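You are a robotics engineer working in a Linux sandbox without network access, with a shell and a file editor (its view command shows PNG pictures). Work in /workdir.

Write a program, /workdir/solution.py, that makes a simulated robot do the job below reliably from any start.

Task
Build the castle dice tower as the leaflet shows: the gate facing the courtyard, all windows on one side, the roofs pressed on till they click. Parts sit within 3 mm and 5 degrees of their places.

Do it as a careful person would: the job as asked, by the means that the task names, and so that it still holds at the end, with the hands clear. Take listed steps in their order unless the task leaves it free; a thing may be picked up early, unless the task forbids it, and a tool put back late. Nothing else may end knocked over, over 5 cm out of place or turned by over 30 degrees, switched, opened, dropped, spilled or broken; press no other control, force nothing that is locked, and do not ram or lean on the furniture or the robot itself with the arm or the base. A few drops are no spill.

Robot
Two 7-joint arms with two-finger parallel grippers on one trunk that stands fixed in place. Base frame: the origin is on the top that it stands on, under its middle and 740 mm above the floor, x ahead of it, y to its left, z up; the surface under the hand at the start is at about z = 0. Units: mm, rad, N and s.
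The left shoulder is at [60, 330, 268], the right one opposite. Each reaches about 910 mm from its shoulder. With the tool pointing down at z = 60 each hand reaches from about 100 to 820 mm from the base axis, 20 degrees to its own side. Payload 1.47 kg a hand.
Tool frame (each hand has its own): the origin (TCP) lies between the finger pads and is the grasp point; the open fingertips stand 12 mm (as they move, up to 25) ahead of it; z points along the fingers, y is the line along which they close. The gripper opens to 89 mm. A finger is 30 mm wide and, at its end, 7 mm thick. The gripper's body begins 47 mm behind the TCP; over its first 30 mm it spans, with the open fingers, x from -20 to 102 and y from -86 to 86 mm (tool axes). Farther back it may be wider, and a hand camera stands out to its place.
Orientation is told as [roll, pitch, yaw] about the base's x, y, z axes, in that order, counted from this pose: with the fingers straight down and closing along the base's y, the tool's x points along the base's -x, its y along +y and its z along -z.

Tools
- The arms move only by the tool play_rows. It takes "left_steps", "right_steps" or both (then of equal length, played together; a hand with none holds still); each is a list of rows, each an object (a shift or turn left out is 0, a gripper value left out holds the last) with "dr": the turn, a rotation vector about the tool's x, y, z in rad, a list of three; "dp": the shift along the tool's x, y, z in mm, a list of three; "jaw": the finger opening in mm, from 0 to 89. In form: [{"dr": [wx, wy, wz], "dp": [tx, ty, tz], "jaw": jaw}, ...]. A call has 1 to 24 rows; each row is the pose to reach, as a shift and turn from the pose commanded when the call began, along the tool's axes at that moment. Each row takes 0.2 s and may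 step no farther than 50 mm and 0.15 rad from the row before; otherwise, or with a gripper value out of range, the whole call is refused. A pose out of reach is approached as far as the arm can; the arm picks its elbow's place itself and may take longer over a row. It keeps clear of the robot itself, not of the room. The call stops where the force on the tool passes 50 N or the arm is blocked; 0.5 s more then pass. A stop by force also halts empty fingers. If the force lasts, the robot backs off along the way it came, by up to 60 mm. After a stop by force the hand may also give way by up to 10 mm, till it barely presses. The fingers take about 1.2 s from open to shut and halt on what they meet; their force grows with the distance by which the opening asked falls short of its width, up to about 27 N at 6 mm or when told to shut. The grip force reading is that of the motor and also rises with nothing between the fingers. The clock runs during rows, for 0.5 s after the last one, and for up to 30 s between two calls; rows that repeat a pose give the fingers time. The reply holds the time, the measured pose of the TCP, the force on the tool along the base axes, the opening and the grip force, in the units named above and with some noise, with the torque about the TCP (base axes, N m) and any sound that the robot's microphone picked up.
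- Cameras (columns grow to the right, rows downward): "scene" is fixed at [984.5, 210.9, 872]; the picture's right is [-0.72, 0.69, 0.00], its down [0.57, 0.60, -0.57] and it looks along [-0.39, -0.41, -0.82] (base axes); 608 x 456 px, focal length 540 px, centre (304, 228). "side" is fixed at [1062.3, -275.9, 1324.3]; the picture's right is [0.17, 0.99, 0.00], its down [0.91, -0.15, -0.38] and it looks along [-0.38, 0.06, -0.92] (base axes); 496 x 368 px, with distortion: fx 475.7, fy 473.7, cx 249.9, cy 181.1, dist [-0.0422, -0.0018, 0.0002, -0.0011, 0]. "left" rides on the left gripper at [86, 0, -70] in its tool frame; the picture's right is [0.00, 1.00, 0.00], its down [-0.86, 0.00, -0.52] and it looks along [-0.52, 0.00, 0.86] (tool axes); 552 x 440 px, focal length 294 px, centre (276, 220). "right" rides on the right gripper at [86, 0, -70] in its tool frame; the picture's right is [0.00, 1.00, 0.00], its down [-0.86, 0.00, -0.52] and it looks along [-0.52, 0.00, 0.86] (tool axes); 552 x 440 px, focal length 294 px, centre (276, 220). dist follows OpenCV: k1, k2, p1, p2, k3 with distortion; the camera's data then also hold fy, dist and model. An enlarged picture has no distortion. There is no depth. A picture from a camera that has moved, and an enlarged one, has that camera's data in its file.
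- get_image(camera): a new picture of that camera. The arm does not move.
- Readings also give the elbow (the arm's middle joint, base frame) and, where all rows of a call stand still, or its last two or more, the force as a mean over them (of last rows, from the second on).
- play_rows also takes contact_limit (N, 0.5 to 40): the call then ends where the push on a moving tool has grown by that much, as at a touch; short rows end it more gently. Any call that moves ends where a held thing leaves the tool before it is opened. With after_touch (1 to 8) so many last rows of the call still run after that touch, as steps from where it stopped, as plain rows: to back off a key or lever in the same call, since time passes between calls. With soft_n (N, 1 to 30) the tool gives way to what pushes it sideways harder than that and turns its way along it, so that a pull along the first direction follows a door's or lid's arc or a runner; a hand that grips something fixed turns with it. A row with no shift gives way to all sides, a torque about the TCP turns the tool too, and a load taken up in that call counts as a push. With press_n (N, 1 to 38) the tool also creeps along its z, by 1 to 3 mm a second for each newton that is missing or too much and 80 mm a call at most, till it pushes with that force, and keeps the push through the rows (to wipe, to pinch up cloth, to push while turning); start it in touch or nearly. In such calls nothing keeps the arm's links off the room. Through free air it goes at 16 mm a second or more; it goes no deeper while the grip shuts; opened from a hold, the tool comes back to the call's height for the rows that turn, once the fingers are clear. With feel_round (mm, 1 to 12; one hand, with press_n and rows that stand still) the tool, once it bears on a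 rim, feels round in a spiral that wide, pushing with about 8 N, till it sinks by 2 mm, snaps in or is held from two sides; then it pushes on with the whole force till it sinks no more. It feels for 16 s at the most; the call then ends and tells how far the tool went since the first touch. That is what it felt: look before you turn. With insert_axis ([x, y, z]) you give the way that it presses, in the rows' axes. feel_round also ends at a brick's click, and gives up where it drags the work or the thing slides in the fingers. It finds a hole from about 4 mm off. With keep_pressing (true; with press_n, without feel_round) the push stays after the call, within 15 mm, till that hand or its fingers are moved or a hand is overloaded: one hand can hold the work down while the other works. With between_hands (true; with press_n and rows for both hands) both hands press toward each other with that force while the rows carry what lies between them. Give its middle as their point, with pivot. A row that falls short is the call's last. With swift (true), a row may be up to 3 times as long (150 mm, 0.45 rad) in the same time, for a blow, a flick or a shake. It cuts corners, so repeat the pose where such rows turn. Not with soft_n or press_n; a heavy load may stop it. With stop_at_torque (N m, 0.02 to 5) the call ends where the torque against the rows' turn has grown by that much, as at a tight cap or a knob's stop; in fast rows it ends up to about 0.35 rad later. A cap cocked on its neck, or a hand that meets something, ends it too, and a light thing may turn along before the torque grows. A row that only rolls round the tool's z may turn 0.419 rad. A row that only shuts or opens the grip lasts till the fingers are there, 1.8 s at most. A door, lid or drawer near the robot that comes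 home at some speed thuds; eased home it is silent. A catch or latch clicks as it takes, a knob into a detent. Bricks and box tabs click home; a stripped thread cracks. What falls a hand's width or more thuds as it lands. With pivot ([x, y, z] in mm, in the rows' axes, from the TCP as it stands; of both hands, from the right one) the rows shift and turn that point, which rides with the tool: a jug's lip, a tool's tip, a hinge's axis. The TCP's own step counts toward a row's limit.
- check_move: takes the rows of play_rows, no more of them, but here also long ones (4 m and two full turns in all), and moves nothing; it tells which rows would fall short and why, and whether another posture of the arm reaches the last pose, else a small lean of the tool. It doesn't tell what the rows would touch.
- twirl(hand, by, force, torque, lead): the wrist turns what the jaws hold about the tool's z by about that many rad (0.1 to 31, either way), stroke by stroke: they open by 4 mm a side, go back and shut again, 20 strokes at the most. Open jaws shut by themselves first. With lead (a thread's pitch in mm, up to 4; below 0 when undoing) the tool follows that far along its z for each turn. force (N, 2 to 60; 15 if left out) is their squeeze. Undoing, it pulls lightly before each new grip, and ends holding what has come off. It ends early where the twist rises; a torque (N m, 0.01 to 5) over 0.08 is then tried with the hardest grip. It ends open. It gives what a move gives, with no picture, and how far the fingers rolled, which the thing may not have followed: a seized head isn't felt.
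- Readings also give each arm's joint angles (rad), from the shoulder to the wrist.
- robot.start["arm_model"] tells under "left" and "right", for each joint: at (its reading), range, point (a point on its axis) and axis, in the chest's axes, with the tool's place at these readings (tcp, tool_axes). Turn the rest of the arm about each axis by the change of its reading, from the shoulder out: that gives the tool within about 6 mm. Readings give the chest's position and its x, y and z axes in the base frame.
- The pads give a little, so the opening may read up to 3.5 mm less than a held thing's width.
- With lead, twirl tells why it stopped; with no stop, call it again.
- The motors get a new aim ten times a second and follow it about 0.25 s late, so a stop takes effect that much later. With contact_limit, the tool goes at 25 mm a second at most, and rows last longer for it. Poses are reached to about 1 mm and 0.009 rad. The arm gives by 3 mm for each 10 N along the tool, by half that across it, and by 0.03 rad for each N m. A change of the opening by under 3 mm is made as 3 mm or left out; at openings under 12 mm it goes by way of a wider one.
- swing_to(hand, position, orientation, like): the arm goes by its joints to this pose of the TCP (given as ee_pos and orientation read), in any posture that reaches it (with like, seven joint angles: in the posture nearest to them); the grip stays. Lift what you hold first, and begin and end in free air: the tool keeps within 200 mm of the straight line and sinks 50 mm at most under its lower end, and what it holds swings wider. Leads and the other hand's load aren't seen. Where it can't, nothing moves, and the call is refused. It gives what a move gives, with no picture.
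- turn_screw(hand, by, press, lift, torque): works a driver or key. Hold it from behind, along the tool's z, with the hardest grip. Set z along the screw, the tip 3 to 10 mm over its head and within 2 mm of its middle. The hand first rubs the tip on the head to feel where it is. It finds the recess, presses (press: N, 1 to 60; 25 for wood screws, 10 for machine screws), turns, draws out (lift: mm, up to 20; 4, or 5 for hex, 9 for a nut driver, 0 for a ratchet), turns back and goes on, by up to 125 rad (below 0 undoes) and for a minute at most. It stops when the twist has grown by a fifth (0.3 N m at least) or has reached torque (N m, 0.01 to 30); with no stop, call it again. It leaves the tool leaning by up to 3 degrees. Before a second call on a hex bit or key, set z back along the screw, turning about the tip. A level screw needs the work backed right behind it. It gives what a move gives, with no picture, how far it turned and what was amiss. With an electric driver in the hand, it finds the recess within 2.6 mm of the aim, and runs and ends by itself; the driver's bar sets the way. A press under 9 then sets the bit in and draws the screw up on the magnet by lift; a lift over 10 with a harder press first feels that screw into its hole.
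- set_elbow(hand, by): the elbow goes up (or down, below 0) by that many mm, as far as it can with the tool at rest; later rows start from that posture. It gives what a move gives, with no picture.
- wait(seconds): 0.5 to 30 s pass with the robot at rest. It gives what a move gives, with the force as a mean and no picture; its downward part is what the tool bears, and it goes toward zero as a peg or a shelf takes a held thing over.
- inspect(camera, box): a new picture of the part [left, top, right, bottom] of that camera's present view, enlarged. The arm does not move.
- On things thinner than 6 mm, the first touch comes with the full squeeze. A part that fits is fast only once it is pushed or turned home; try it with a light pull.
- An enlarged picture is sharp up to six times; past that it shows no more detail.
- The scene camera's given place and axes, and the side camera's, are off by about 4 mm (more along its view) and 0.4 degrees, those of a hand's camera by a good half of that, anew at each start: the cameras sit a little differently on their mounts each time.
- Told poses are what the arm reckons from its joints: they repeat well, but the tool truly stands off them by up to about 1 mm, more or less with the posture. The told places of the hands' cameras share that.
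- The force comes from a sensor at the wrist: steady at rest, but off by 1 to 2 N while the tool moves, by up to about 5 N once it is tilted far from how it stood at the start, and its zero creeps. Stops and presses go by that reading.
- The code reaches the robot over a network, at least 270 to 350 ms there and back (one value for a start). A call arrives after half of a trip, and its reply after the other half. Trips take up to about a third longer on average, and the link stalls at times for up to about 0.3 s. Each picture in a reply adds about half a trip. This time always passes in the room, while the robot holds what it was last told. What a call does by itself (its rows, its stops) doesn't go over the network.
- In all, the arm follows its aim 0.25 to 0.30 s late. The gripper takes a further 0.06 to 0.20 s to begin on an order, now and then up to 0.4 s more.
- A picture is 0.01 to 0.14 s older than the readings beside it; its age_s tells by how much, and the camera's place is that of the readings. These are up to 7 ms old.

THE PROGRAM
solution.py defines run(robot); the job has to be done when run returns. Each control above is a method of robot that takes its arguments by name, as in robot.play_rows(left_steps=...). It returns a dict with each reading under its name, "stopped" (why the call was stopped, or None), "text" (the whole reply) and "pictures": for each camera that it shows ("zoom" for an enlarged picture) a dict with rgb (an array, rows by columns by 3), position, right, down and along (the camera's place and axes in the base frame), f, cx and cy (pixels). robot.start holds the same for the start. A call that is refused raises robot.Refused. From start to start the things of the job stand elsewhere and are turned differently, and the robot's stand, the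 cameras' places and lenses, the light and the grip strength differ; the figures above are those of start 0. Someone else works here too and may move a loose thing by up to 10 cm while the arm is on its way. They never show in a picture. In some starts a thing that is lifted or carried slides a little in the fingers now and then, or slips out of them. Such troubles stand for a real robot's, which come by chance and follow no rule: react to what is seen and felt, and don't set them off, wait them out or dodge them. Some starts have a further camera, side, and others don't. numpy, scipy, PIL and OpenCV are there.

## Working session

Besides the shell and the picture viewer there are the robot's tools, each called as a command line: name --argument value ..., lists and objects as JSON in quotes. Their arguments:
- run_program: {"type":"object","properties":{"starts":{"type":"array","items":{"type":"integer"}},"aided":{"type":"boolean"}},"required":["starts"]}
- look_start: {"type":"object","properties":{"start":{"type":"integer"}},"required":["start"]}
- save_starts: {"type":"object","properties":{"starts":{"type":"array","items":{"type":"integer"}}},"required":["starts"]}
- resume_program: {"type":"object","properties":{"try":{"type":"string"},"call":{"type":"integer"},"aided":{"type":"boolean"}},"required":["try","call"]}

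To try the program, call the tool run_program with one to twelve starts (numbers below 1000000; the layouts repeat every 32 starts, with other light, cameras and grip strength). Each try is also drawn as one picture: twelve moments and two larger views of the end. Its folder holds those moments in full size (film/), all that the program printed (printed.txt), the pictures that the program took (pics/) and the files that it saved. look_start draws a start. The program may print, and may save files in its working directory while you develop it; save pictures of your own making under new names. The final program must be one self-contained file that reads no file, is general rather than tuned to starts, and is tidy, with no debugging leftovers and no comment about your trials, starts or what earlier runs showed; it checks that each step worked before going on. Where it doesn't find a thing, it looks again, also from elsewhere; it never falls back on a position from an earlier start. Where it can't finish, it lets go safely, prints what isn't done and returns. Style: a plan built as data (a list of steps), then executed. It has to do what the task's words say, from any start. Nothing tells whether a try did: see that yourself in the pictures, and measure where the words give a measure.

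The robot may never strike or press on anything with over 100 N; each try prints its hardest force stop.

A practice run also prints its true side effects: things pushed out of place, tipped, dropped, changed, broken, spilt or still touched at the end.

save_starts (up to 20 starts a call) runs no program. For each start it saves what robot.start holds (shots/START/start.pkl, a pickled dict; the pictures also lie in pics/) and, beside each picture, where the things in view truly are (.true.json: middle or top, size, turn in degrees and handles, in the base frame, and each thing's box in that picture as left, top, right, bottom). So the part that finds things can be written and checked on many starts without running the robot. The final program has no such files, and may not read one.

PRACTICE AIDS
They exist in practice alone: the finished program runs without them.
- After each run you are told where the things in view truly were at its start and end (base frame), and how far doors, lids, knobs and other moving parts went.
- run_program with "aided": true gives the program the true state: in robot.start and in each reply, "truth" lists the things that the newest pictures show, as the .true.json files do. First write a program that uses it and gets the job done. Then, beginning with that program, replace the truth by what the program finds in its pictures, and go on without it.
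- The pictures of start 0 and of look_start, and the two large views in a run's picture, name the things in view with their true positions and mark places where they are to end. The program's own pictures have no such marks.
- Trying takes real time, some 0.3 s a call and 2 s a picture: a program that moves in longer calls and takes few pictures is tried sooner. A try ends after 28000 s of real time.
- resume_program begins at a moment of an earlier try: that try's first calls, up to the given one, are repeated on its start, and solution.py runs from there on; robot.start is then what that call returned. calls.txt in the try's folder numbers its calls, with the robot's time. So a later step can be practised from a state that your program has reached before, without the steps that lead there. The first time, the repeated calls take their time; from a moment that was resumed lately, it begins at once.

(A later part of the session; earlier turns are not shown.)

run_program --starts '[49,51,100,101,102,103,104,107,108,109,110,111]'

```text
start 49: the program ran to its end; ended at 877 s after 429 calls; force stops 0; side effects: none; picture: runs/030_start49/film.png
truly, at the start (base frame, mm): castle courtyard middle [569.0, -191.0, 7.0], turned -22.0 degrees; grey gatehouse middle [499.0, -437.0, 34.0], turned 85.0 degrees; beige storey middle [608.0, -567.0, 28.0], turned 85.0 degrees; purple storey middle [619.0, -448.0, 28.0], turned 85.0 degrees; battlement crown middle [488.0, -557.0, 24.0], turned 85.0 degrees; long rampart middle [650.0, 50.0, 21.0], turned 90.0 degrees; long rampart middle [595.0, 50.0, 21.0], turned 90.0 degrees; short rampart middle [650.0, 170.0, 21.0], turned 180.0 degrees; corner pillar middle [465.0, 0.0, 26.0], turned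 90.0 degrees; red pennant middle [465.0, 125.0, 30.0], turned 90.0 degrees; corner pillar middle [465.0, 55.0, 26.0], turned 90.0 degrees; yellow pennant middle [465.0, 190.0, 30.0], turned 90.0 degrees; blue turret roof middle [533.0, 5.0, 17.0], turned 90.0 degrees; blue turret roof middle [533.0, 60.0, 17.0], turned 90.0 degrees; blue turret roof middle [579.0, 134.0, 11.0], turned -39.0 degrees; blue turret roof middle [533.0, 170.0, 17.0], turned 90.0 degrees
truly, at the end (base frame, mm): castle courtyard middle [568.0, -191.0, 7.0], turned -21.0 degrees; grey gatehouse middle [509.0, -168.0, 38.0], turned -21.0 degrees; beige storey middle [509.0, -168.0, 86.0], turned -21.0 degrees; purple storey middle [509.0, -168.0, 128.0], turned -21.0 degrees; battlement crown middle [510.0, -168.0, 166.0], turned 69.0 degrees; long rampart middle [599.0, -165.0, 25.0], turned 159.0 degrees; long rampart middle [573.0, -232.0, 25.0], turned -21.0 degrees; short rampart middle [644.0, -221.0, 25.0], turned -22.0 degrees; corner pillar middle [657.0, -188.0, 30.0], turned 69.0 degrees; red pennant middle [641.0, -258.0, 64.0], turned -22.0 degrees; corner pillar middle [631.0, -254.0, 30.0], turned 69.0 degrees; yellow pennant middle [667.0, -192.0, 64.0], turned -22.0 degrees; blue turret roof middle [522.0, -196.0, 193.0], turned -21.0 degrees; blue turret roof middle [538.0, -155.0, 193.0], turned 70.0 degrees; blue turret roof middle [497.0, -140.0, 193.0], turned 96.0 degrees; blue turret roof middle [481.0, -181.0, 193.0], turned 10.0 degrees
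The castle is built.
peak MB 404 cpu 117

start 51: the program ran to its end; ended at 914 s after 470 calls; force stops 0; side effects: none; picture: runs/030_start51/film.png
truly, at the start (base frame, mm): castle courtyard middle [470.0, 9.0, 7.0], turned -135.0 degrees; grey gatehouse middle [554.0, -223.0, 34.0], turned 136.0 degrees; beige storey middle [723.0, -220.0, 28.0], turned 136.0 degrees; purple storey middle [637.0, -137.0, 28.0], turned 136.0 degrees; battlement crown middle [640.0, -307.0, 24.0], turned 136.0 degrees; long rampart middle [354.0, 212.0, 21.0], turned 135.0 degrees; long rampart middle [315.0, 173.0, 21.0], turned 135.0 degrees; short rampart middle [269.0, 297.0, 21.0], turned -135.0 degrees; corner pillar middle [258.0, 46.0, 26.0], turned 135.0 degrees; red pennant middle [169.0, 135.0, 30.0], turned 135.0 degrees; corner pillar middle [219.0, 85.0, 26.0], turned 135.0 degrees; yellow pennant middle [123.0, 181.0, 30.0], turned 135.0 degrees; blue turret roof middle [303.0, 98.0, 17.0], turned 135.0 degrees; blue turret roof middle [292.0, 152.0, 11.0], turned 146.0 degrees; blue turret roof middle [248.0, 171.0, 11.0], turned -118.0 degrees; blue turret roof middle [186.0, 214.0, 17.0], turned 135.0 degrees
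truly, at the end (base frame, mm): castle courtyard middle [470.0, 9.0, 7.0], turned -135.0 degrees; grey gatehouse middle [515.0, 54.0, 38.0], turned -135.0 degrees; beige storey middle [516.0, 53.0, 86.0], turned -135.0 degrees; purple storey middle [516.0, 53.0, 128.0], turned -135.0 degrees; battlement crown middle [515.0, 53.0, 166.0], turned 45.0 degrees; long rampart middle [431.0, 21.0, 25.0], turned 45.0 degrees; long rampart middle [482.0, -30.0, 25.0], turned -135.0 degrees; short rampart middle [412.0, -48.0, 25.0], turned -135.0 degrees; corner pillar middle [438.0, -74.0, 30.0], turned -45.0 degrees; red pennant middle [380.0, -30.0, 64.0], turned -135.0 degrees; corner pillar middle [387.0, -23.0, 30.0], turned 135.0 degrees; yellow pennant middle [431.0, -81.0, 64.0], turned -135.0 degrees; blue turret roof middle [547.0, 53.0, 193.0], turned -62.0 degrees; blue turret roof middle [515.0, 22.0, 193.0], turned -74.0 degrees; blue turret roof middle [516.0, 84.0, 193.0], turned 102.0 degrees; blue turret roof middle [484.0, 53.0, 193.0], turned -179.0 degrees
fetch: the fingers did not get hold of the purple storey
The castle is built.
peak MB 352 cpu 107

start 100: the program ran to its end; ended at 936 s after 446 calls; force stops 0; side effects: none; picture: runs/030_start100/film.png
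truly, at the start (base frame, mm): castle courtyard middle [587.0, -203.0, 7.0], turned -86.0 degrees; grey gatehouse middle [485.0, -433.0, 34.0], turned 90.0 degrees; beige storey middle [606.0, -552.0, 28.0], turned 90.0 degrees; purple storey middle [605.0, -432.0, 28.0], turned 90.0 degrees; battlement crown middle [486.0, -553.0, 24.0], turned 90.0 degrees; long rampart middle [650.0, 50.0, 21.0], turned 90.0 degrees; long rampart middle [595.0, 50.0, 21.0], turned 90.0 degrees; short rampart middle [650.0, 170.0, 21.0], turned 180.0 degrees; corner pillar middle [465.0, 0.0, 26.0], turned 90.0 degrees; red pennant middle [465.0, 125.0, 30.0], turned 90.0 degrees; corner pillar middle [465.0, 55.0, 26.0], turned 90.0 degrees; yellow pennant middle [465.0, 190.0, 30.0], turned 90.0 degrees; blue turret roof middle [533.0, 5.0, 17.0], turned 90.0 degrees; blue turret roof middle [529.0, 68.0, 11.0], turned -70.0 degrees; blue turret roof middle [604.0, 137.0, 11.0], turned 90.0 degrees; blue turret roof middle [533.0, 170.0, 17.0], turned 90.0 degrees
truly, at the end (base frame, mm): castle courtyard middle [587.0, -203.0, 7.0], turned -86.0 degrees; grey gatehouse middle [582.0, -139.0, 38.0], turned -85.0 degrees; beige storey middle [582.0, -139.0, 86.0], turned -85.0 degrees; purple storey middle [582.0, -139.0, 128.0], turned -85.0 degrees; battlement crown middle [582.0, -139.0, 166.0], turned -175.0 degrees; long rampart middle [552.0, -225.0, 25.0], turned 94.0 degrees; long rampart middle [624.0, -220.0, 25.0], turned -85.0 degrees; short rampart middle [593.0, -284.0, 25.0], turned -85.0 degrees; corner pillar middle [558.0, -287.0, 30.0], turned 4.0 degrees; red pennant middle [558.0, -298.0, 64.0], turned -86.0 degrees; corner pillar middle [630.0,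 -281.0, 30.0], turned 4.0 degrees; yellow pennant middle [631.0, -292.0, 64.0], turned -86.0 degrees; blue turret roof middle [602.0, -116.0, 193.0], turned 80.0 degrees; blue turret roof middle [562.0, -163.0, 193.0], turned -118.0 degrees; blue turret roof middle [605.0, -159.0, 193.0], turned 112.0 degrees; blue turret roof middle [558.0, -119.0, 193.0], turned -174.0 degrees
The castle is built.
peak MB 381 cpu 126

start 101: the program ran to its end; ended at 885 s after 422 calls; force stops 0; side effects: none; picture: runs/030_start101/film.png
truly, at the start (base frame, mm): castle courtyard middle [538.0, -162.0, 7.0], turned -150.0 degrees; grey gatehouse middle [493.0, -444.0, 34.0], turned 93.0 degrees; beige storey middle [619.0, -557.0, 28.0], turned 93.0 degrees; purple storey middle [613.0, -437.0, 28.0], turned 93.0 degrees; battlement crown middle [499.0, -563.0, 24.0], turned 93.0 degrees; long rampart middle [650.0, 50.0, 21.0], turned 90.0 degrees; long rampart middle [595.0, 50.0, 21.0], turned 90.0 degrees; short rampart middle [650.0, 170.0, 21.0], turned 180.0 degrees; corner pillar middle [465.0, 0.0, 26.0], turned 90.0 degrees; red pennant middle [465.0, 125.0, 30.0], turned 90.0 degrees; corner pillar middle [465.0, 55.0, 26.0], turned 90.0 degrees; yellow pennant middle [465.0, 190.0, 30.0], turned 90.0 degrees; blue turret roof middle [533.0, 5.0, 17.0], turned 90.0 degrees; blue turret roof middle [541.0, 87.0, 11.0], turned -95.0 degrees; blue turret roof middle [579.0, 146.0, 11.0], turned 48.0 degrees; blue turret roof middle [533.0, 170.0, 17.0], turned 90.0 degrees
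truly, at the end (base frame, mm): castle courtyard middle [539.0, -162.0, 7.0], turned -150.0 degrees; grey gatehouse middle [594.0, -129.0, 38.0], turned -150.0 degrees; beige storey middle [594.0, -129.0, 86.0], turned -150.0 degrees; purple storey middle [595.0, -129.0, 128.0], turned -150.0 degrees; battlement crown middle [595.0, -129.0, 166.0], turned -150.0 degrees; long rampart middle [541.0, -202.0, 25.0], turned -149.0 degrees; long rampart middle [504.0, -140.0, 25.0], turned -150.0 degrees; short rampart middle [469.0, -202.0, 25.0], turned 30.0 degrees; corner pillar middle [451.0, -172.0, 30.0], turned 120.0 degrees; red pennant middle [442.0, -177.0, 64.0], turned -149.0 degrees; corner pillar middle [487.0, -234.0, 30.0], turned -150.0 degrees; yellow pennant middle [478.0, -239.0, 64.0], turned -149.0 degrees; blue turret roof middle [625.0, -137.0, 193.0], turned 121.0 degrees; blue turret roof middle [587.0, -159.0, 193.0], turned -89.0 degrees; blue turret roof middle [603.0, -99.0, 193.0], turned 60.0 degrees; blue turret roof middle [565.0, -122.0, 193.0], turned 150.0 degrees
fetch: the fingers did not get hold of the beige storey
The castle is built.
peak MB 370 cpu 94

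start 102: the program ran to its end; ended at 835 s after 402 calls; force stops 0; side effects: none; picture: runs/030_start102/film.png
truly, at the start (base frame, mm): castle courtyard middle [539.0, -176.0, 7.0], turned -140.0 degrees; grey gatehouse middle [495.0, -447.0, 34.0], turned 88.0 degrees; beige storey middle [610.0, -571.0, 28.0], turned 88.0 degrees; purple storey middle [614.0, -451.0, 28.0], turned 88.0 degrees; battlement crown middle [490.0, -567.0, 24.0], turned 88.0 degrees; long rampart middle [655.0, 72.0, 21.0], turned 93.0 degrees; long rampart middle [600.0, 69.0, 21.0], turned 93.0 degrees; short rampart middle [649.0, 192.0, 21.0], turned -177.0 degrees; corner pillar middle [472.0, 13.0, 26.0], turned 93.0 degrees; red pennant middle [466.0, 139.0, 30.0], turned 93.0 degrees; corner pillar middle [470.0, 68.0, 26.0], turned 93.0 degrees; yellow pennant middle [463.0, 203.0, 30.0], turned 93.0 degrees; blue turret roof middle [540.0, 21.0, 17.0], turned 93.0 degrees; blue turret roof middle [514.0, 94.0, 11.0], turned 150.0 degrees; blue turret roof middle [570.0, 114.0, 11.0], turned -46.0 degrees; blue turret roof middle [532.0, 186.0, 17.0], turned 93.0 degrees
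truly, at the end (base frame, mm): castle courtyard middle [539.0, -176.0, 7.0], turned -140.0 degrees; grey gatehouse middle [588.0, -135.0, 38.0], turned -140.0 degrees; beige storey middle [589.0, -135.0, 86.0], turned -140.0 degrees; purple storey middle [589.0, -135.0, 128.0], turned -141.0 degrees; battlement crown middle [589.0, -136.0, 166.0], turned 129.0 degrees; long rampart middle [548.0, -215.0, 25.0], turned -140.0 degrees; long rampart middle [502.0, -160.0, 25.0], turned -140.0 degrees; short rampart middle [477.0, -228.0, 25.0], turned -140.0 degrees; corner pillar middle [499.0, -255.0, 30.0], turned 130.0 degrees; red pennant middle [446.0, -207.0, 64.0], turned -138.0 degrees; corner pillar middle [454.0, -200.0, 30.0], turned -141.0 degrees; yellow pennant middle [491.0, -262.0, 64.0], turned -141.0 degrees; blue turret roof middle [620.0, -139.0, 193.0], turned 130.0 degrees; blue turret roof middle [586.0, -167.0, 193.0], turned -112.0 degrees; blue turret roof middle [592.0, -105.0, 193.0], turned 103.0 degrees; blue turret roof middle [558.0, -133.0, 193.0], turned -20.0 degrees
The castle is built.
peak MB 370 cpu 117

start 103: the program ran to its end; ended at 923 s after 469 calls; force stops 0; side effects: none; picture: runs/030_start103/film.png
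truly, at the start (base frame, mm): castle courtyard middle [542.0, -180.0, 7.0], turned 35.0 degrees; grey gatehouse middle [495.0, -421.0, 34.0], turned 89.0 degrees; beige storey middle [613.0, -543.0, 28.0], turned 89.0 degrees; purple storey middle [615.0, -423.0, 28.0], turned 89.0 degrees; battlement crown middle [493.0, -541.0, 24.0], turned 89.0 degrees; long rampart middle [650.0, 50.0, 21.0], turned 90.0 degrees; long rampart middle [595.0, 50.0, 21.0], turned 90.0 degrees; short rampart middle [650.0, 170.0, 21.0], turned 180.0 degrees; corner pillar middle [465.0, 0.0, 26.0], turned 90.0 degrees; red pennant middle [465.0, 126.0, 30.0], turned 90.0 degrees; corner pillar middle [465.0, 55.0, 26.0], turned 90.0 degrees; yellow pennant middle [465.0, 191.0, 30.0], turned 90.0 degrees; blue turret roof middle [533.0, 5.0, 17.0], turned 90.0 degrees; blue turret roof middle [533.0, 60.0, 17.0], turned 90.0 degrees; blue turret roof middle [589.0, 131.0, 11.0], turned 39.0 degrees; blue turret roof middle [533.0, 170.0, 17.0], turned 90.0 degrees
truly, at the end (base frame, mm): castle courtyard middle [542.0, -180.0, 7.0], turned 35.0 degrees; grey gatehouse middle [490.0, -217.0, 38.0], turned 35.0 degrees; beige storey middle [491.0, -217.0, 86.0], turned 35.0 degrees; purple storey middle [491.0, -217.0, 128.0], turned 35.0 degrees; battlement crown middle [491.0, -217.0, 166.0], turned 125.0 degrees; long rampart middle [578.0, -199.0, 25.0], turned -145.0 degrees; long rampart middle [537.0, -140.0, 25.0], turned 35.0 degrees; short rampart middle [609.0, -133.0, 25.0], turned 35.0 degrees; corner pillar middle [588.0, -105.0, 30.0], turned -145.0 degrees; red pennant middle [638.0, -157.0, 64.0], turned 35.0 degrees; corner pillar middle [629.0, -163.0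, 30.0], turned 124.0 degrees; yellow pennant middle [597.0, -99.0, 64.0], turned 34.0 degrees; blue turret roof middle [460.0, -212.0, 193.0], turned 125.0 degrees; blue turret roof middle [486.0, -248.0, 193.0], turned -160.0 degrees; blue turret roof middle [496.0, -187.0, 193.0], turned 98.0 degrees; blue turret roof middle [522.0, -223.0, 193.0], turned -131.0 degrees
fetch: the red pennant is not where it was
The castle is built.
peak MB 392 cpu 111

start 104: the program ran to its end; ended at 978 s after 473 calls; force stops 0; side effects: none; picture: runs/030_start104/film.png
truly, at the start (base frame, mm): castle courtyard middle [573.0, -191.0, 7.0], turned -123.0 degrees; grey gatehouse middle [492.0, -432.0, 34.0], turned 92.0 degrees; beige storey middle [616.0, -547.0, 28.0], turned 92.0 degrees; purple storey middle [612.0, -427.0, 28.0], turned 92.0 degrees; battlement crown middle [496.0, -552.0, 24.0], turned 92.0 degrees; long rampart middle [650.0, 50.0, 21.0], turned 90.0 degrees; long rampart middle [595.0, 50.0, 21.0], turned 90.0 degrees; short rampart middle [650.0, 170.0, 21.0], turned 180.0 degrees; corner pillar middle [465.0, 0.0, 26.0], turned 90.0 degrees; red pennant middle [465.0, 125.0, 30.0], turned 90.0 degrees; corner pillar middle [465.0, 55.0, 26.0], turned 90.0 degrees; yellow pennant middle [465.0, 190.0, 30.0], turned 90.0 degrees; blue turret roof middle [533.0, 5.0, 17.0], turned 90.0 degrees; blue turret roof middle [543.0, 77.0, 11.0], turned 20.0 degrees; blue turret roof middle [533.0, 115.0, 17.0], turned 90.0 degrees; blue turret roof middle [533.0, 170.0, 17.0], turned 90.0 degrees
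truly, at the end (base frame, mm): castle courtyard middle [573.0, -191.0, 7.0], turned -123.0 degrees; grey gatehouse middle [608.0, -137.0, 38.0], turned -123.0 degrees; beige storey middle [608.0, -136.0, 86.0], turned -123.0 degrees; purple storey middle [608.0, -136.0, 128.0], turned -123.0 degrees; battlement crown middle [609.0, -136.0, 166.0], turned -123.0 degrees; long rampart middle [593.0, -226.0, 25.0], turned -123.0 degrees; long rampart middle [533.0, -187.0, 25.0], turned 57.0 degrees; short rampart middle [529.0, -259.0, 25.0], turned -123.0 degrees; corner pillar middle [499.0, -239.0, 30.0], turned 57.0 degrees; red pennant middle [493.0, -248.0, 64.0], turned -123.0 degrees; corner pillar middle [559.0, -278.0, 30.0], turned 57.0 degrees; yellow pennant middle [553.0, -287.0, 64.0], turned -123.0 degrees; blue turret roof middle [615.0, -167.0, 193.0], turned 147.0 degrees; blue turret roof middle [578.0, -143.0, 193.0], turned -137.0 degrees; blue turret roof middle [602.0, -106.0, 193.0], turned 173.0 degrees; blue turret roof middle [639.0, -130.0, 193.0], turned -123.0 degrees
fetch: the roof is not where it was
The castle is built.
peak MB 357 cpu 151

start 107: the program ran to its end; ended at 943 s after 451 calls; force stops 0; side effects: none; picture: runs/030_start107/film.png
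truly, at the start (base frame, mm): castle courtyard middle [568.0, -177.0, 7.0], turned -110.0 degrees; grey gatehouse middle [498.0, -434.0, 34.0], turned 94.0 degrees; beige storey middle [626.0, -546.0, 28.0], turned 94.0 degrees; purple storey middle [618.0, -426.0, 28.0], turned 94.0 degrees; battlement crown middle [506.0, -554.0, 24.0], turned 94.0 degrees; long rampart middle [650.0, 50.0, 21.0], turned 90.0 degrees; long rampart middle [595.0, 50.0, 21.0], turned 90.0 degrees; short rampart middle [650.0, 170.0, 21.0], turned 180.0 degrees; corner pillar middle [465.0, 0.0, 26.0], turned 90.0 degrees; red pennant middle [465.0, 125.0, 30.0], turned 90.0 degrees; corner pillar middle [465.0, 55.0, 26.0], turned 90.0 degrees; yellow pennant middle [465.0, 190.0, 30.0], turned 90.0 degrees; blue turret roof middle [533.0, 5.0, 17.0], turned 90.0 degrees; blue turret roof middle [573.0, 87.0, 11.0], turned 9.0 degrees; blue turret roof middle [581.0, 137.0, 11.0], turned -38.0 degrees; blue turret roof middle [533.0, 170.0, 17.0], turned 90.0 degrees
truly, at the end (base frame, mm): castle courtyard middle [566.0, -176.0, 7.0], turned -109.0 degrees; grey gatehouse middle [586.0, -115.0, 38.0], turned -109.0 degrees; beige storey middle [587.0, -115.0, 86.0], turned -109.0 degrees; purple storey middle [587.0, -115.0, 128.0], turned -109.0 degrees; battlement crown middle [586.0, -115.0, 166.0], turned -109.0 degrees; long rampart middle [594.0, -206.0, 25.0], turned -109.0 degrees; long rampart middle [526.0, -183.0, 25.0], turned 71.0 degrees; short rampart middle [540.0, -253.0, 25.0], turned -109.0 degrees; corner pillar middle [574.0, -265.0, 30.0], turned 71.0 degrees; red pennant middle [502.0, -251.0, 64.0], turned -110.0 degrees; corner pillar middle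 [506.0, -241.0, 30.0], turned 71.0 degrees; yellow pennant middle [571.0, -275.0, 64.0], turned -110.0 degrees; blue turret roof middle [600.0, -143.0, 193.0], turned 87.0 degrees; blue turret roof middle [558.0, -129.0, 193.0], turned -134.0 degrees; blue turret roof middle [573.0, -87.0, 193.0], turned 99.0 degrees; blue turret roof middle [614.0, -101.0, 193.0], turned -19.0 degrees
fetch: the long rampart does not go into its place
The castle is built.
peak MB 375 cpu 124

start 108: the program ran to its end; ended at 823 s after 408 calls; force stops 0; side effects: none; picture: runs/030_start108/film.png
truly, at the start (base frame, mm): castle courtyard middle [523.0, -177.0, 7.0], turned 33.0 degrees; grey gatehouse middle [492.0, -432.0, 34.0], turned 90.0 degrees; beige storey middle [613.0, -551.0, 28.0], turned 90.0 degrees; purple storey middle [612.0, -431.0, 28.0], turned 90.0 degrees; battlement crown middle [493.0, -552.0, 24.0], turned 90.0 degrees; long rampart middle [655.0, 52.0, 21.0], turned 89.0 degrees; long rampart middle [600.0, 52.0, 21.0], turned 89.0 degrees; short rampart middle [656.0, 172.0, 21.0], turned 179.0 degrees; corner pillar middle [469.0, 4.0, 26.0], turned 89.0 degrees; red pennant middle [471.0, 129.0, 30.0], turned 89.0 degrees; corner pillar middle [470.0, 59.0, 26.0], turned 89.0 degrees; yellow pennant middle [471.0, 194.0, 30.0], turned 89.0 degrees; blue turret roof middle [537.0, 8.0, 17.0], turned 89.0 degrees; blue turret roof middle [538.0, 63.0, 17.0], turned 89.0 degrees; blue turret roof middle [573.0, 113.0, 11.0], turned 21.0 degrees; blue turret roof middle [539.0, 173.0, 17.0], turned 89.0 degrees
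truly, at the end (base frame, mm): castle courtyard middle [523.0, -178.0, 7.0], turned 33.0 degrees; grey gatehouse middle [469.0, -212.0, 38.0], turned 33.0 degrees; beige storey middle [470.0, -212.0, 86.0], turned 33.0 degrees; purple storey middle [470.0, -212.0, 128.0], turned 33.0 degrees; battlement crown middle [470.0, -211.0, 166.0], turned -147.0 degrees; long rampart middle [559.0, -197.0, 25.0], turned -147.0 degrees; long rampart middle [520.0, -137.0, 25.0], turned -147.0 degrees; short rampart middle [591.0, -134.0, 25.0], turned 32.0 degrees; corner pillar middle [572.0, -104.0, 30.0], turned 123.0 degrees; red pennant middle [620.0, -159.0, 64.0], turned 32.0 degrees; corner pillar middle [611.0, -165.0, 30.0], turned 33.0 degrees; yellow pennant middle [581.0, -98.0, 64.0], turned 32.0 degrees; blue turret roof middle [439.0, -205.0, 193.0], turned -89.0 degrees; blue turret roof middle [500.0, -218.0, 193.0], turned 48.0 degrees; blue turret roof middle [476.0, -181.0, 193.0], turned 97.0 degrees; blue turret roof middle [463.0, -242.0, 193.0], turned 153.0 degrees
The castle is built.
peak MB 469 cpu 94

start 109: the program ran to its end; ended at 811 s after 410 calls; force stops 0; side effects: none; picture: runs/030_start109/film.png
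truly, at the start (base frame, mm): castle courtyard middle [538.0, -188.0, 7.0], turned 60.0 degrees; grey gatehouse middle [500.0, -438.0, 34.0], turned 95.0 degrees; beige storey middle [629.0, -548.0, 28.0], turned 95.0 degrees; purple storey middle [620.0, -428.0, 28.0], turned 95.0 degrees; battlement crown middle [510.0, -557.0, 24.0], turned 95.0 degrees; long rampart middle [657.0, 50.0, 21.0], turned 86.0 degrees; long rampart middle [602.0, 54.0, 21.0], turned 86.0 degrees; short rampart middle [666.0, 170.0, 21.0], turned 176.0 degrees; corner pillar middle [469.0, 14.0, 26.0], turned 86.0 degrees; red pennant middle [478.0, 140.0, 30.0], turned 86.0 degrees; corner pillar middle [473.0, 69.0, 26.0], turned 86.0 degrees; yellow pennant middle [483.0, 204.0, 30.0], turned 86.0 degrees; blue turret roof middle [537.0, 14.0, 17.0], turned 86.0 degrees; blue turret roof middle [541.0, 69.0, 17.0], turned 86.0 degrees; blue turret roof middle [590.0, 143.0, 11.0], turned 83.0 degrees; blue turret roof middle [550.0, 179.0, 17.0], turned 86.0 degrees
truly, at the end (base frame, mm): castle courtyard middle [538.0, -188.0, 7.0], turned 60.0 degrees; grey gatehouse middle [505.0, -243.0, 38.0], turned 60.0 degrees; beige storey middle [506.0, -243.0, 86.0], turned 60.0 degrees; purple storey middle [506.0, -243.0, 128.0], turned 60.0 degrees; battlement crown middle [506.0, -243.0, 166.0], turned 150.0 degrees; long rampart middle [578.0, -190.0, 25.0], turned -120.0 degrees; long rampart middle [517.0, -153.0, 25.0], turned -120.0 degrees; short rampart middle [578.0, -118.0, 25.0], turned 60.0 degrees; corner pillar middle [548.0, -100.0, 30.0], turned 59.0 degrees; red pennant middle [615.0, -128.0, 64.0], turned 58.0 degrees; corner pillar middle [610.0, -137.0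, 30.0], turned 60.0 degrees; yellow pennant middle [553.0, -91.0, 64.0], turned 59.0 degrees; blue turret roof middle [514.0, -273.0, 193.0], turned 57.0 degrees; blue turret roof middle [499.0, -213.0, 193.0], turned -61.0 degrees; blue turret roof middle [476.0, -251.0, 193.0], turned 45.0 degrees; blue turret roof middle [537.0, -235.0, 193.0], turned 71.0 degrees
The castle is built.
peak MB 369 cpu 107

start 110: the program ran to its end; ended at 956 s after 461 calls; force stops 0; side effects: none; picture: runs/030_start110/film.png
truly, at the start (base frame, mm): castle courtyard middle [444.0, -89.0, 7.0], turned 51.0 degrees; grey gatehouse middle [565.0, -225.0, 34.0], turned 135.0 degrees; beige storey middle [735.0, -224.0, 28.0], turned 135.0 degrees; purple storey middle [650.0, -139.0, 28.0], turned 135.0 degrees; battlement crown middle [651.0, -309.0, 24.0], turned 135.0 degrees; long rampart middle [354.0, 212.0, 21.0], turned 135.0 degrees; long rampart middle [315.0, 173.0, 21.0], turned 135.0 degrees; short rampart middle [269.0, 297.0, 21.0], turned -135.0 degrees; corner pillar middle [258.0, 46.0, 26.0], turned 135.0 degrees; red pennant middle [169.0, 135.0, 30.0], turned 135.0 degrees; corner pillar middle [219.0, 85.0, 26.0], turned 135.0 degrees; yellow pennant middle [123.0, 181.0, 30.0], turned 135.0 degrees; blue turret roof middle [303.0, 98.0, 17.0], turned 135.0 degrees; blue turret roof middle [285.0, 156.0, 11.0], turned -45.0 degrees; blue turret roof middle [221.0, 145.0, 11.0], turned -153.0 degrees; blue turret roof middle [186.0, 214.0, 17.0], turned 135.0 degrees
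truly, at the end (base frame, mm): castle courtyard middle [444.0, -89.0, 7.0], turned 51.0 degrees; grey gatehouse middle [404.0, -139.0, 38.0], turned 51.0 degrees; beige storey middle [404.0, -139.0, 86.0], turned 51.0 degrees; purple storey middle [404.0, -139.0, 128.0], turned 51.0 degrees; battlement crown middle [404.0, -139.0, 166.0], turned -129.0 degrees; long rampart middle [484.0, -97.0, 25.0], turned 51.0 degrees; long rampart middle [429.0, -52.0, 25.0], turned 51.0 degrees; corner pillar middle [523.0, -49.0, 30.0], turned 141.0 degrees; red pennant middle [530.0, -41.0, 64.0], turned 52.0 degrees; corner pillar middle [467.0, -4.0, 30.0], turned 141.0 degrees; yellow pennant middle [474.0, 4.0, 64.0], turned 51.0 degrees; blue turret roof middle [373.0, -142.0, 193.0], turned 126.0 degrees; blue turret roof middle [401.0, -108.0, 193.0], turned 110.0 degrees; blue turret roof middle [408.0, -170.0, 193.0], turned -98.0 degrees; blue turret roof middle [435.0, -136.0, 193.0], turned -26.0 degrees; purple t-shirt middle [386.0, -657.0, 44.0], its own corners (two of the hem, then the upper outer ends) [[447.0, -585.0, 3.0], [392.0, -677.0, 2.0], [352.0, -509.0, 12.0], [477.0, -651.0, 1.0]], the middle of its top edge [286.0, -712.0, 5.0], 12% lying open
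fetch: it found no way there; nothing moved
The castle is built.
peak MB 477 cpu 125

start 111: the program ran to its end; ended at 855 s after 441 calls; force stops 0; side effects: none; picture: runs/030_start111/film.png
truly, at the start (base frame, mm): castle courtyard middle [545.0, -169.0, 7.0], turned -141.0 degrees; grey gatehouse middle [489.0, -470.0, 34.0], turned 97.0 degrees; beige storey middle [622.0, -575.0, 28.0], turned 97.0 degrees; purple storey middle [608.0, -456.0, 28.0], turned 97.0 degrees; battlement crown middle [503.0, -589.0, 24.0], turned 97.0 degrees; long rampart middle [650.0, 50.0, 21.0], turned 90.0 degrees; long rampart middle [595.0, 50.0, 21.0], turned 90.0 degrees; short rampart middle [650.0, 170.0, 21.0], turned 180.0 degrees; corner pillar middle [465.0, 0.0, 26.0], turned 90.0 degrees; red pennant middle [465.0, 125.0, 30.0], turned 90.0 degrees; corner pillar middle [465.0, 55.0, 26.0], turned 90.0 degrees; yellow pennant middle [465.0, 190.0, 30.0], turned 90.0 degrees; blue turret roof middle [533.0, 5.0, 17.0], turned 90.0 degrees; blue turret roof middle [533.0, 60.0, 17.0], turned 90.0 degrees; blue turret roof middle [573.0, 123.0, 11.0], turned -79.0 degrees; blue turret roof middle [533.0, 170.0, 17.0], turned 90.0 degrees
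truly, at the end (base frame, mm): castle courtyard middle [545.0, -168.0, 7.0], turned -141.0 degrees; grey gatehouse middle [595.0, -128.0, 38.0], turned -141.0 degrees; beige storey middle [596.0, -128.0, 86.0], turned -141.0 degrees; purple storey middle [596.0, -128.0, 128.0], turned -141.0 degrees; battlement crown middle [596.0, -129.0, 166.0], turned -141.0 degrees; long rampart middle [553.0, -208.0, 25.0], turned -141.0 degrees; long rampart middle [508.0, -152.0, 25.0], turned 39.0 degrees; short rampart middle [483.0, -220.0, 25.0], turned 39.0 degrees; corner pillar middle [505.0, -247.0, 30.0], turned 39.0 degrees; red pennant middle [452.0, -199.0, 64.0], turned -140.0 degrees; corner pillar middle [460.0, -192.0, 30.0], turned -51.0 degrees; yellow pennant middle [497.0, -254.0, 64.0], turned -141.0 degrees; blue turret roof middle [627.0, -132.0, 193.0], turned 39.0 degrees; blue turret roof middle [600.0, -98.0, 193.0], turned 130.0 degrees; blue turret roof middle [593.0, -159.0, 193.0], turned -111.0 degrees; blue turret roof middle [565.0, -125.0, 193.0], turned 43.0 degrees
fetch: the roof is not where it was
The castle is built.
peak MB 358 cpu 98
```

```bash
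cd /workdir; ls; ls runs | tail -20; wc -l src/*.py; cat dev/mk.sh; cat dev/hook.py
```

```text
dev
pics
runs
shots
solution.py
src
start0
tmp
029_start14
029_start17
029_start21
029_start25
029_start31
029_start44
029_start5
029_start8
030_start100
030_start101
030_start102
030_start103
030_start104
030_start107
030_start108
030_start109
030_start110
030_start111
030_start49
030_start51
    95 src/a_head.py
   374 src/b_shapes.py
   427 src/c_vision.py
   245 src/d_arm.py
   281 src/e_planner.py
   337 src/f_table.py
   476 src/g_builder.py
  2235 total
#!/bin/bash
cd /workdir; if [ "$1" = final ]; then cat src/*.py > solution.py; else cat src/*.py dev/hook.py $1 > solution.py; fi
python -c "import solution" && python -m pyflakes solution.py 2>/dev/null | head


# ---- development log
import pickle as _pickle, time as _time, sys as _sys, traceback as _tb
np.set_printoptions(precision=2, suppress=True, linewidth=250)
_LOG, _STATE, _LINES, _print = [], {}, [], print


def print(*a):
    line = ' '.join(map(str, a))
    _LINES.append(line)
    with open('dev.txt', 'a') as f:
        f.write(line + '\n')
    if not line.startswith((' ', '=')):
        _print(line)


class _Proxy:
    def __init__(self, robot):
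        self._r, self.start, self.Refused, self.n = robot, robot.start, robot.Refused, _STATE.get('n', 0)

    def __getattr__(self, name):
        def call(**kw):
            self.n += 1
            try:
                r = getattr(self._r, name)(**kw)
            except self.Refused as e:
                self.n -= 1
                print(f'    #{self.n} REFUSED {name} {e}')
                raise
            side = kw.get('hand') or ('left' if 'left_steps' in kw else 'right' if 'right_steps' in kw else None)
            if side:
                rows = kw.get(side + '_steps', [{}])
                opt = {k: np.round(v, 2).tolist() for k, v in kw.items() if k in ('contact_limit', 'press_n', 'insert_axis', 'soft_n')}
                heard = [l for l in r['text'].split('\n') if l.startswith('heard')]
                who = [f.f_code.co_name for f, _ in _tb.walk_stack(_sys._getframe(1))]
                who = [w for w in who if w not in ('play', 'glide', 'carry', 'w', 'swing', 'bear_down', 'call')][:2]
                print(f"    #{self.n} t{r['t']:.0f} {side[0]} {name[:5]} {'<'.join(who)} n{len(rows)} {opt or ''} p{np.array(r[side + '_ee_pos'])} "
                      f"F{np.array(r[side + '_wrist_force'])} o{r[side + '_opening']} {heard or ''} {(r['stopped'] or '')[:90]}")
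            return r
        return call


def _wrap(owner, name, after=None, before=None):
    f = getattr(owner, name) if not isinstance(owner, dict) else owner[name]

    def w(*a, **k):
        b = before(*a, **k) if before else None
        t = _time.process_time()
        r = f(*a, **k)
        if after:
            after(r, b, _time.process_time() - t, *a, **k)
        return r
    w.__name__ = name
    owner.__setitem__(name, w) if isinstance(owner, dict) else setattr(owner, name, w)


def _v(pose):
    return f"{pose[:3, 3]} h{heading(pose) / DEG:.1f} l{lean(pose) / DEG:.1f}"


def _d(a, b):
    v = to_vector(inv(a) @ b)
    return f"d{v[:3]} r{v[3:] / DEG}"


def _name(shape):
    return next((k for k, s in SHAPES.items() if s is shape), '?')


def _looked(view, b, dt, arm, points=None):
    table = _STATE['table']
    who = [f.f_code.co_name for f, _ in _tb.walk_stack(_sys._getframe(1)) if f.f_code.co_name not in ('w', 'close_up')][0]
    view.entry = dict(n=table.robot.n, who=who, side=arm.side, pose=view.pose, f=view.f, cx=view.centre[0] + .5, cy=view.centre[1] + .5,
                      png=cv2.imencode('.png', view.rgb)[1], mat=view.mat, tool=arm.tool, opening=arm.opening, fits=[],
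                      things=[(t.kind, t.pose, t.seat, t is arm.load) for t in table.known()], leaflet=table.leaflet[1])
    _LOG.append(view.entry)
    print(f'    #{table.robot.n} look {len(_LOG) - 1} {who}')


def _fitted(r, b, dt, view, shape, pose, *a, **k):
    who = [f.f_code.co_name for f, _ in _tb.walk_stack(_sys._getframe(1)) if f.f_code.co_name not in ('w', 'close_up')][0]
    if who == 'measure_load' and a[0][0] > 4:
        _STATE.setdefault('wide', []).append(r)
        if len(_STATE['wide']) < 9:
            return
        r = max(_STATE['wide'], key=lambda x: x.quality + (x is r) * -(0.1 + 0.008 * shape.farthest(pose, r.pose)))
        _STATE['wide'] = []
        print(f'      wide q{r.quality:.2f} {_d(pose, r.pose)}')
    elif who not in ('lock_on', 'settled', 'search', 'calibrate', 'lock_on_askew') and hasattr(view, 'entry'):
        view.entry['fits'].append((who, _name(shape), pose, r.pose, r.quality))
        print(f'      {who} {_name(shape)} q{r.quality:.2f} {_d(pose, r.pose)}')


def _sighted(r, b, dt, table, thing, pose, view, others):
    view.entry['fits'].append(('note', thing.kind, pose, thing.pose, 1))
    print(f'      seen {thing.kind} {_v(thing.pose)}')


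def _chosen(r, b, dt, table, thing, goals):
    ways = r
    final = ways and min(apart(ways[-1].end, g) for g in goals) < 1
    if not ways:
        print(f"== {thing.kind} NO WAY w0 from {_v(thing.pose)} ({dt:.0f}s)")
    for way in ways:
        print(f"== {thing.kind} {'RELAY' * (not final)}{'HAND' * (len(ways) > 1)} {way.arm.side} c{way.cost:.1f} tilt {lean(way.source @ way.grip.hold @ DOWN) / DEG:.0f}>"
              f"{lean(way.end @ way.grip.hold @ DOWN) / DEG:.0f} w{way.grip.width} from {_v(way.source)} to {_v(way.end)} ({dt:.0f}s)")


def _played(r, b, dt, arm, rows, **options):
    if arm.load and 'mouth' in _STATE:
        print(f"         rel {_d(_STATE['mouth'], arm.load.pose)}")


def _enter(table, arm, mouth, fitting, attempt):
    _STATE['mouth'] = mouth


def _leave(r, b, dt, table, arm, mouth, fitting, attempt):
    del _STATE['mouth']
    print(f"   in {arm.load.kind} attempt {attempt} {r} {_d(mouth, arm.load.pose)}")


def _snapshot(table, step=None):
    lens = lambda v: dict(f=v.f, cx=v.centre[0] + .5, cy=v.centre[1] + .5, size=v.size, mat=v.mat)
    _SNAPS[table.robot.n] = dict(n=table.robot.n, things=[dict(vars(t)) for t in table.things], arm_model=table.robot.start['arm_model'],
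                                 leaflet=(LEAFLETS.index(table.leaflet[0]), table.leaflet[1]),
                                 arms=[(a.mount, lens(a.lens)) for a in table.arms])
    print(f'   snapshot {table.robot.n}')


def _restore(table, snap):
    for t, d in zip(table.things, snap['things']):
        vars(t).update(d)
    table.leaflet = LEAFLETS[snap['leaflet'][0]], snap['leaflet'][1]
    for a, (mount, lens) in zip(table.arms, snap['arms']):
        a.mount, a.lens.mat, a.settled = mount, lens['mat'], False


_SNAPS = {}
for _n in ('fetch', 'press', 'turn'):
    _wrap(Builder, _n, None, _snapshot)
_wrap(Arm, 'holds_at', None, lambda arm, pose: print(f'      holds {_d(arm.load.pose, pose)} in tool {(inv(arm.tool) @ pose)[:3, 3]}'))
_wrap(Arm, 'look', _looked)
_wrap(Arm, 'play', _played)
_wrap(globals(), 'fit', _fitted)
_wrap(globals(), 'lock_on', _fitted)
_wrap(globals(), 'lock_on_askew', _fitted)
_wrap(Table, 'note_sighting', _sighted)
_wrap(Table, 'candidates', lambda r, b, dt, table, view, thing, others: print(
    f'      search {thing.kind} {dt:.0f}s', *[f'{x.quality:.2f}@{x.pose[0, 3]:.0f},{x.pose[1, 3]:.0f}' + 'L' * int(lean(x.pose) > .2) for x in r[:6]]))
_wrap(Table, '__init__', lambda r, b, dt, table, *a: _STATE.update(table=table))
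_wrap(Table, 'survey', lambda r, b, dt, table: print('   leaflet', LEAFLETS.index(table.leaflet[0]), _v(table.leaflet[1])))
_wrap(Builder, 'choose', _chosen)
_wrap(globals(), 'best_turn', lambda w, b, dt, arms, shape, pose, angle, solids: print(f'== turn {angle / DEG:.1f}', w and f'{w.arm.side} c{w.cost:.1f} by {heading(inv(pose) @ w.end) / DEG:.0f} tilt {lean(w.source @ w.grip.hold @ DOWN) / DEG:.0f}'))
_wrap(globals(), 'plumbed', lambda r, b, dt, view, shape, pose, about: hasattr(view, 'entry') and view.entry['fits'].append(('plumbed', _name(shape), pose, r, 1)))
_wrap(globals(), 'best_touch', lambda r, b, dt, arms, tips, solids, shift=0: r and np.any(shift) and print(f'== PUSH {shift} from {r[1][:3, 3]} tilt {lean(r[1] @ DOWN) / DEG:.0f}'))
_wrap(Builder, 'dip_in', _leave, _enter)
_wrap(Builder, 'drop_in', _leave, _enter)
_run = run


def run(robot):
    snap = globals().get('_RESUME')
    if snap:
        _STATE['n'] = snap['n']
    proxy = _Proxy(robot)
    if snap:
        pictures = {side: dict(lens, rgb=np.zeros((*lens['size'][::-1], 3), 'u1'), position=np.zeros(3), right=(1, 0, 0), down=(0, 1, 0), along=(0, 0, 1))
                    for side, (_, lens) in zip(('left', 'right'), snap['arms'])}
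        proxy.start = dict(robot.start, arm_model=snap['arm_model'], pictures=pictures)
        if 'left_ee_pos' not in proxy.start:
            proxy.start = dict(proxy.wait(seconds=0.5), arm_model=snap['arm_model'], pictures=pictures)
        Table.survey = lambda table: _restore(table, snap)
    try:
        _run(proxy)
    finally:
        _pickle.dump(_SNAPS, open('snaps.pkl', 'wb'))
        _pickle.dump(_LOG, open('log.pkl', 'wb'))
        import resource
        print(f'peak MB {resource.getrusage(resource.RUSAGE_SELF).ru_maxrss // 1024} cpu {_time.process_time():.0f}')
```

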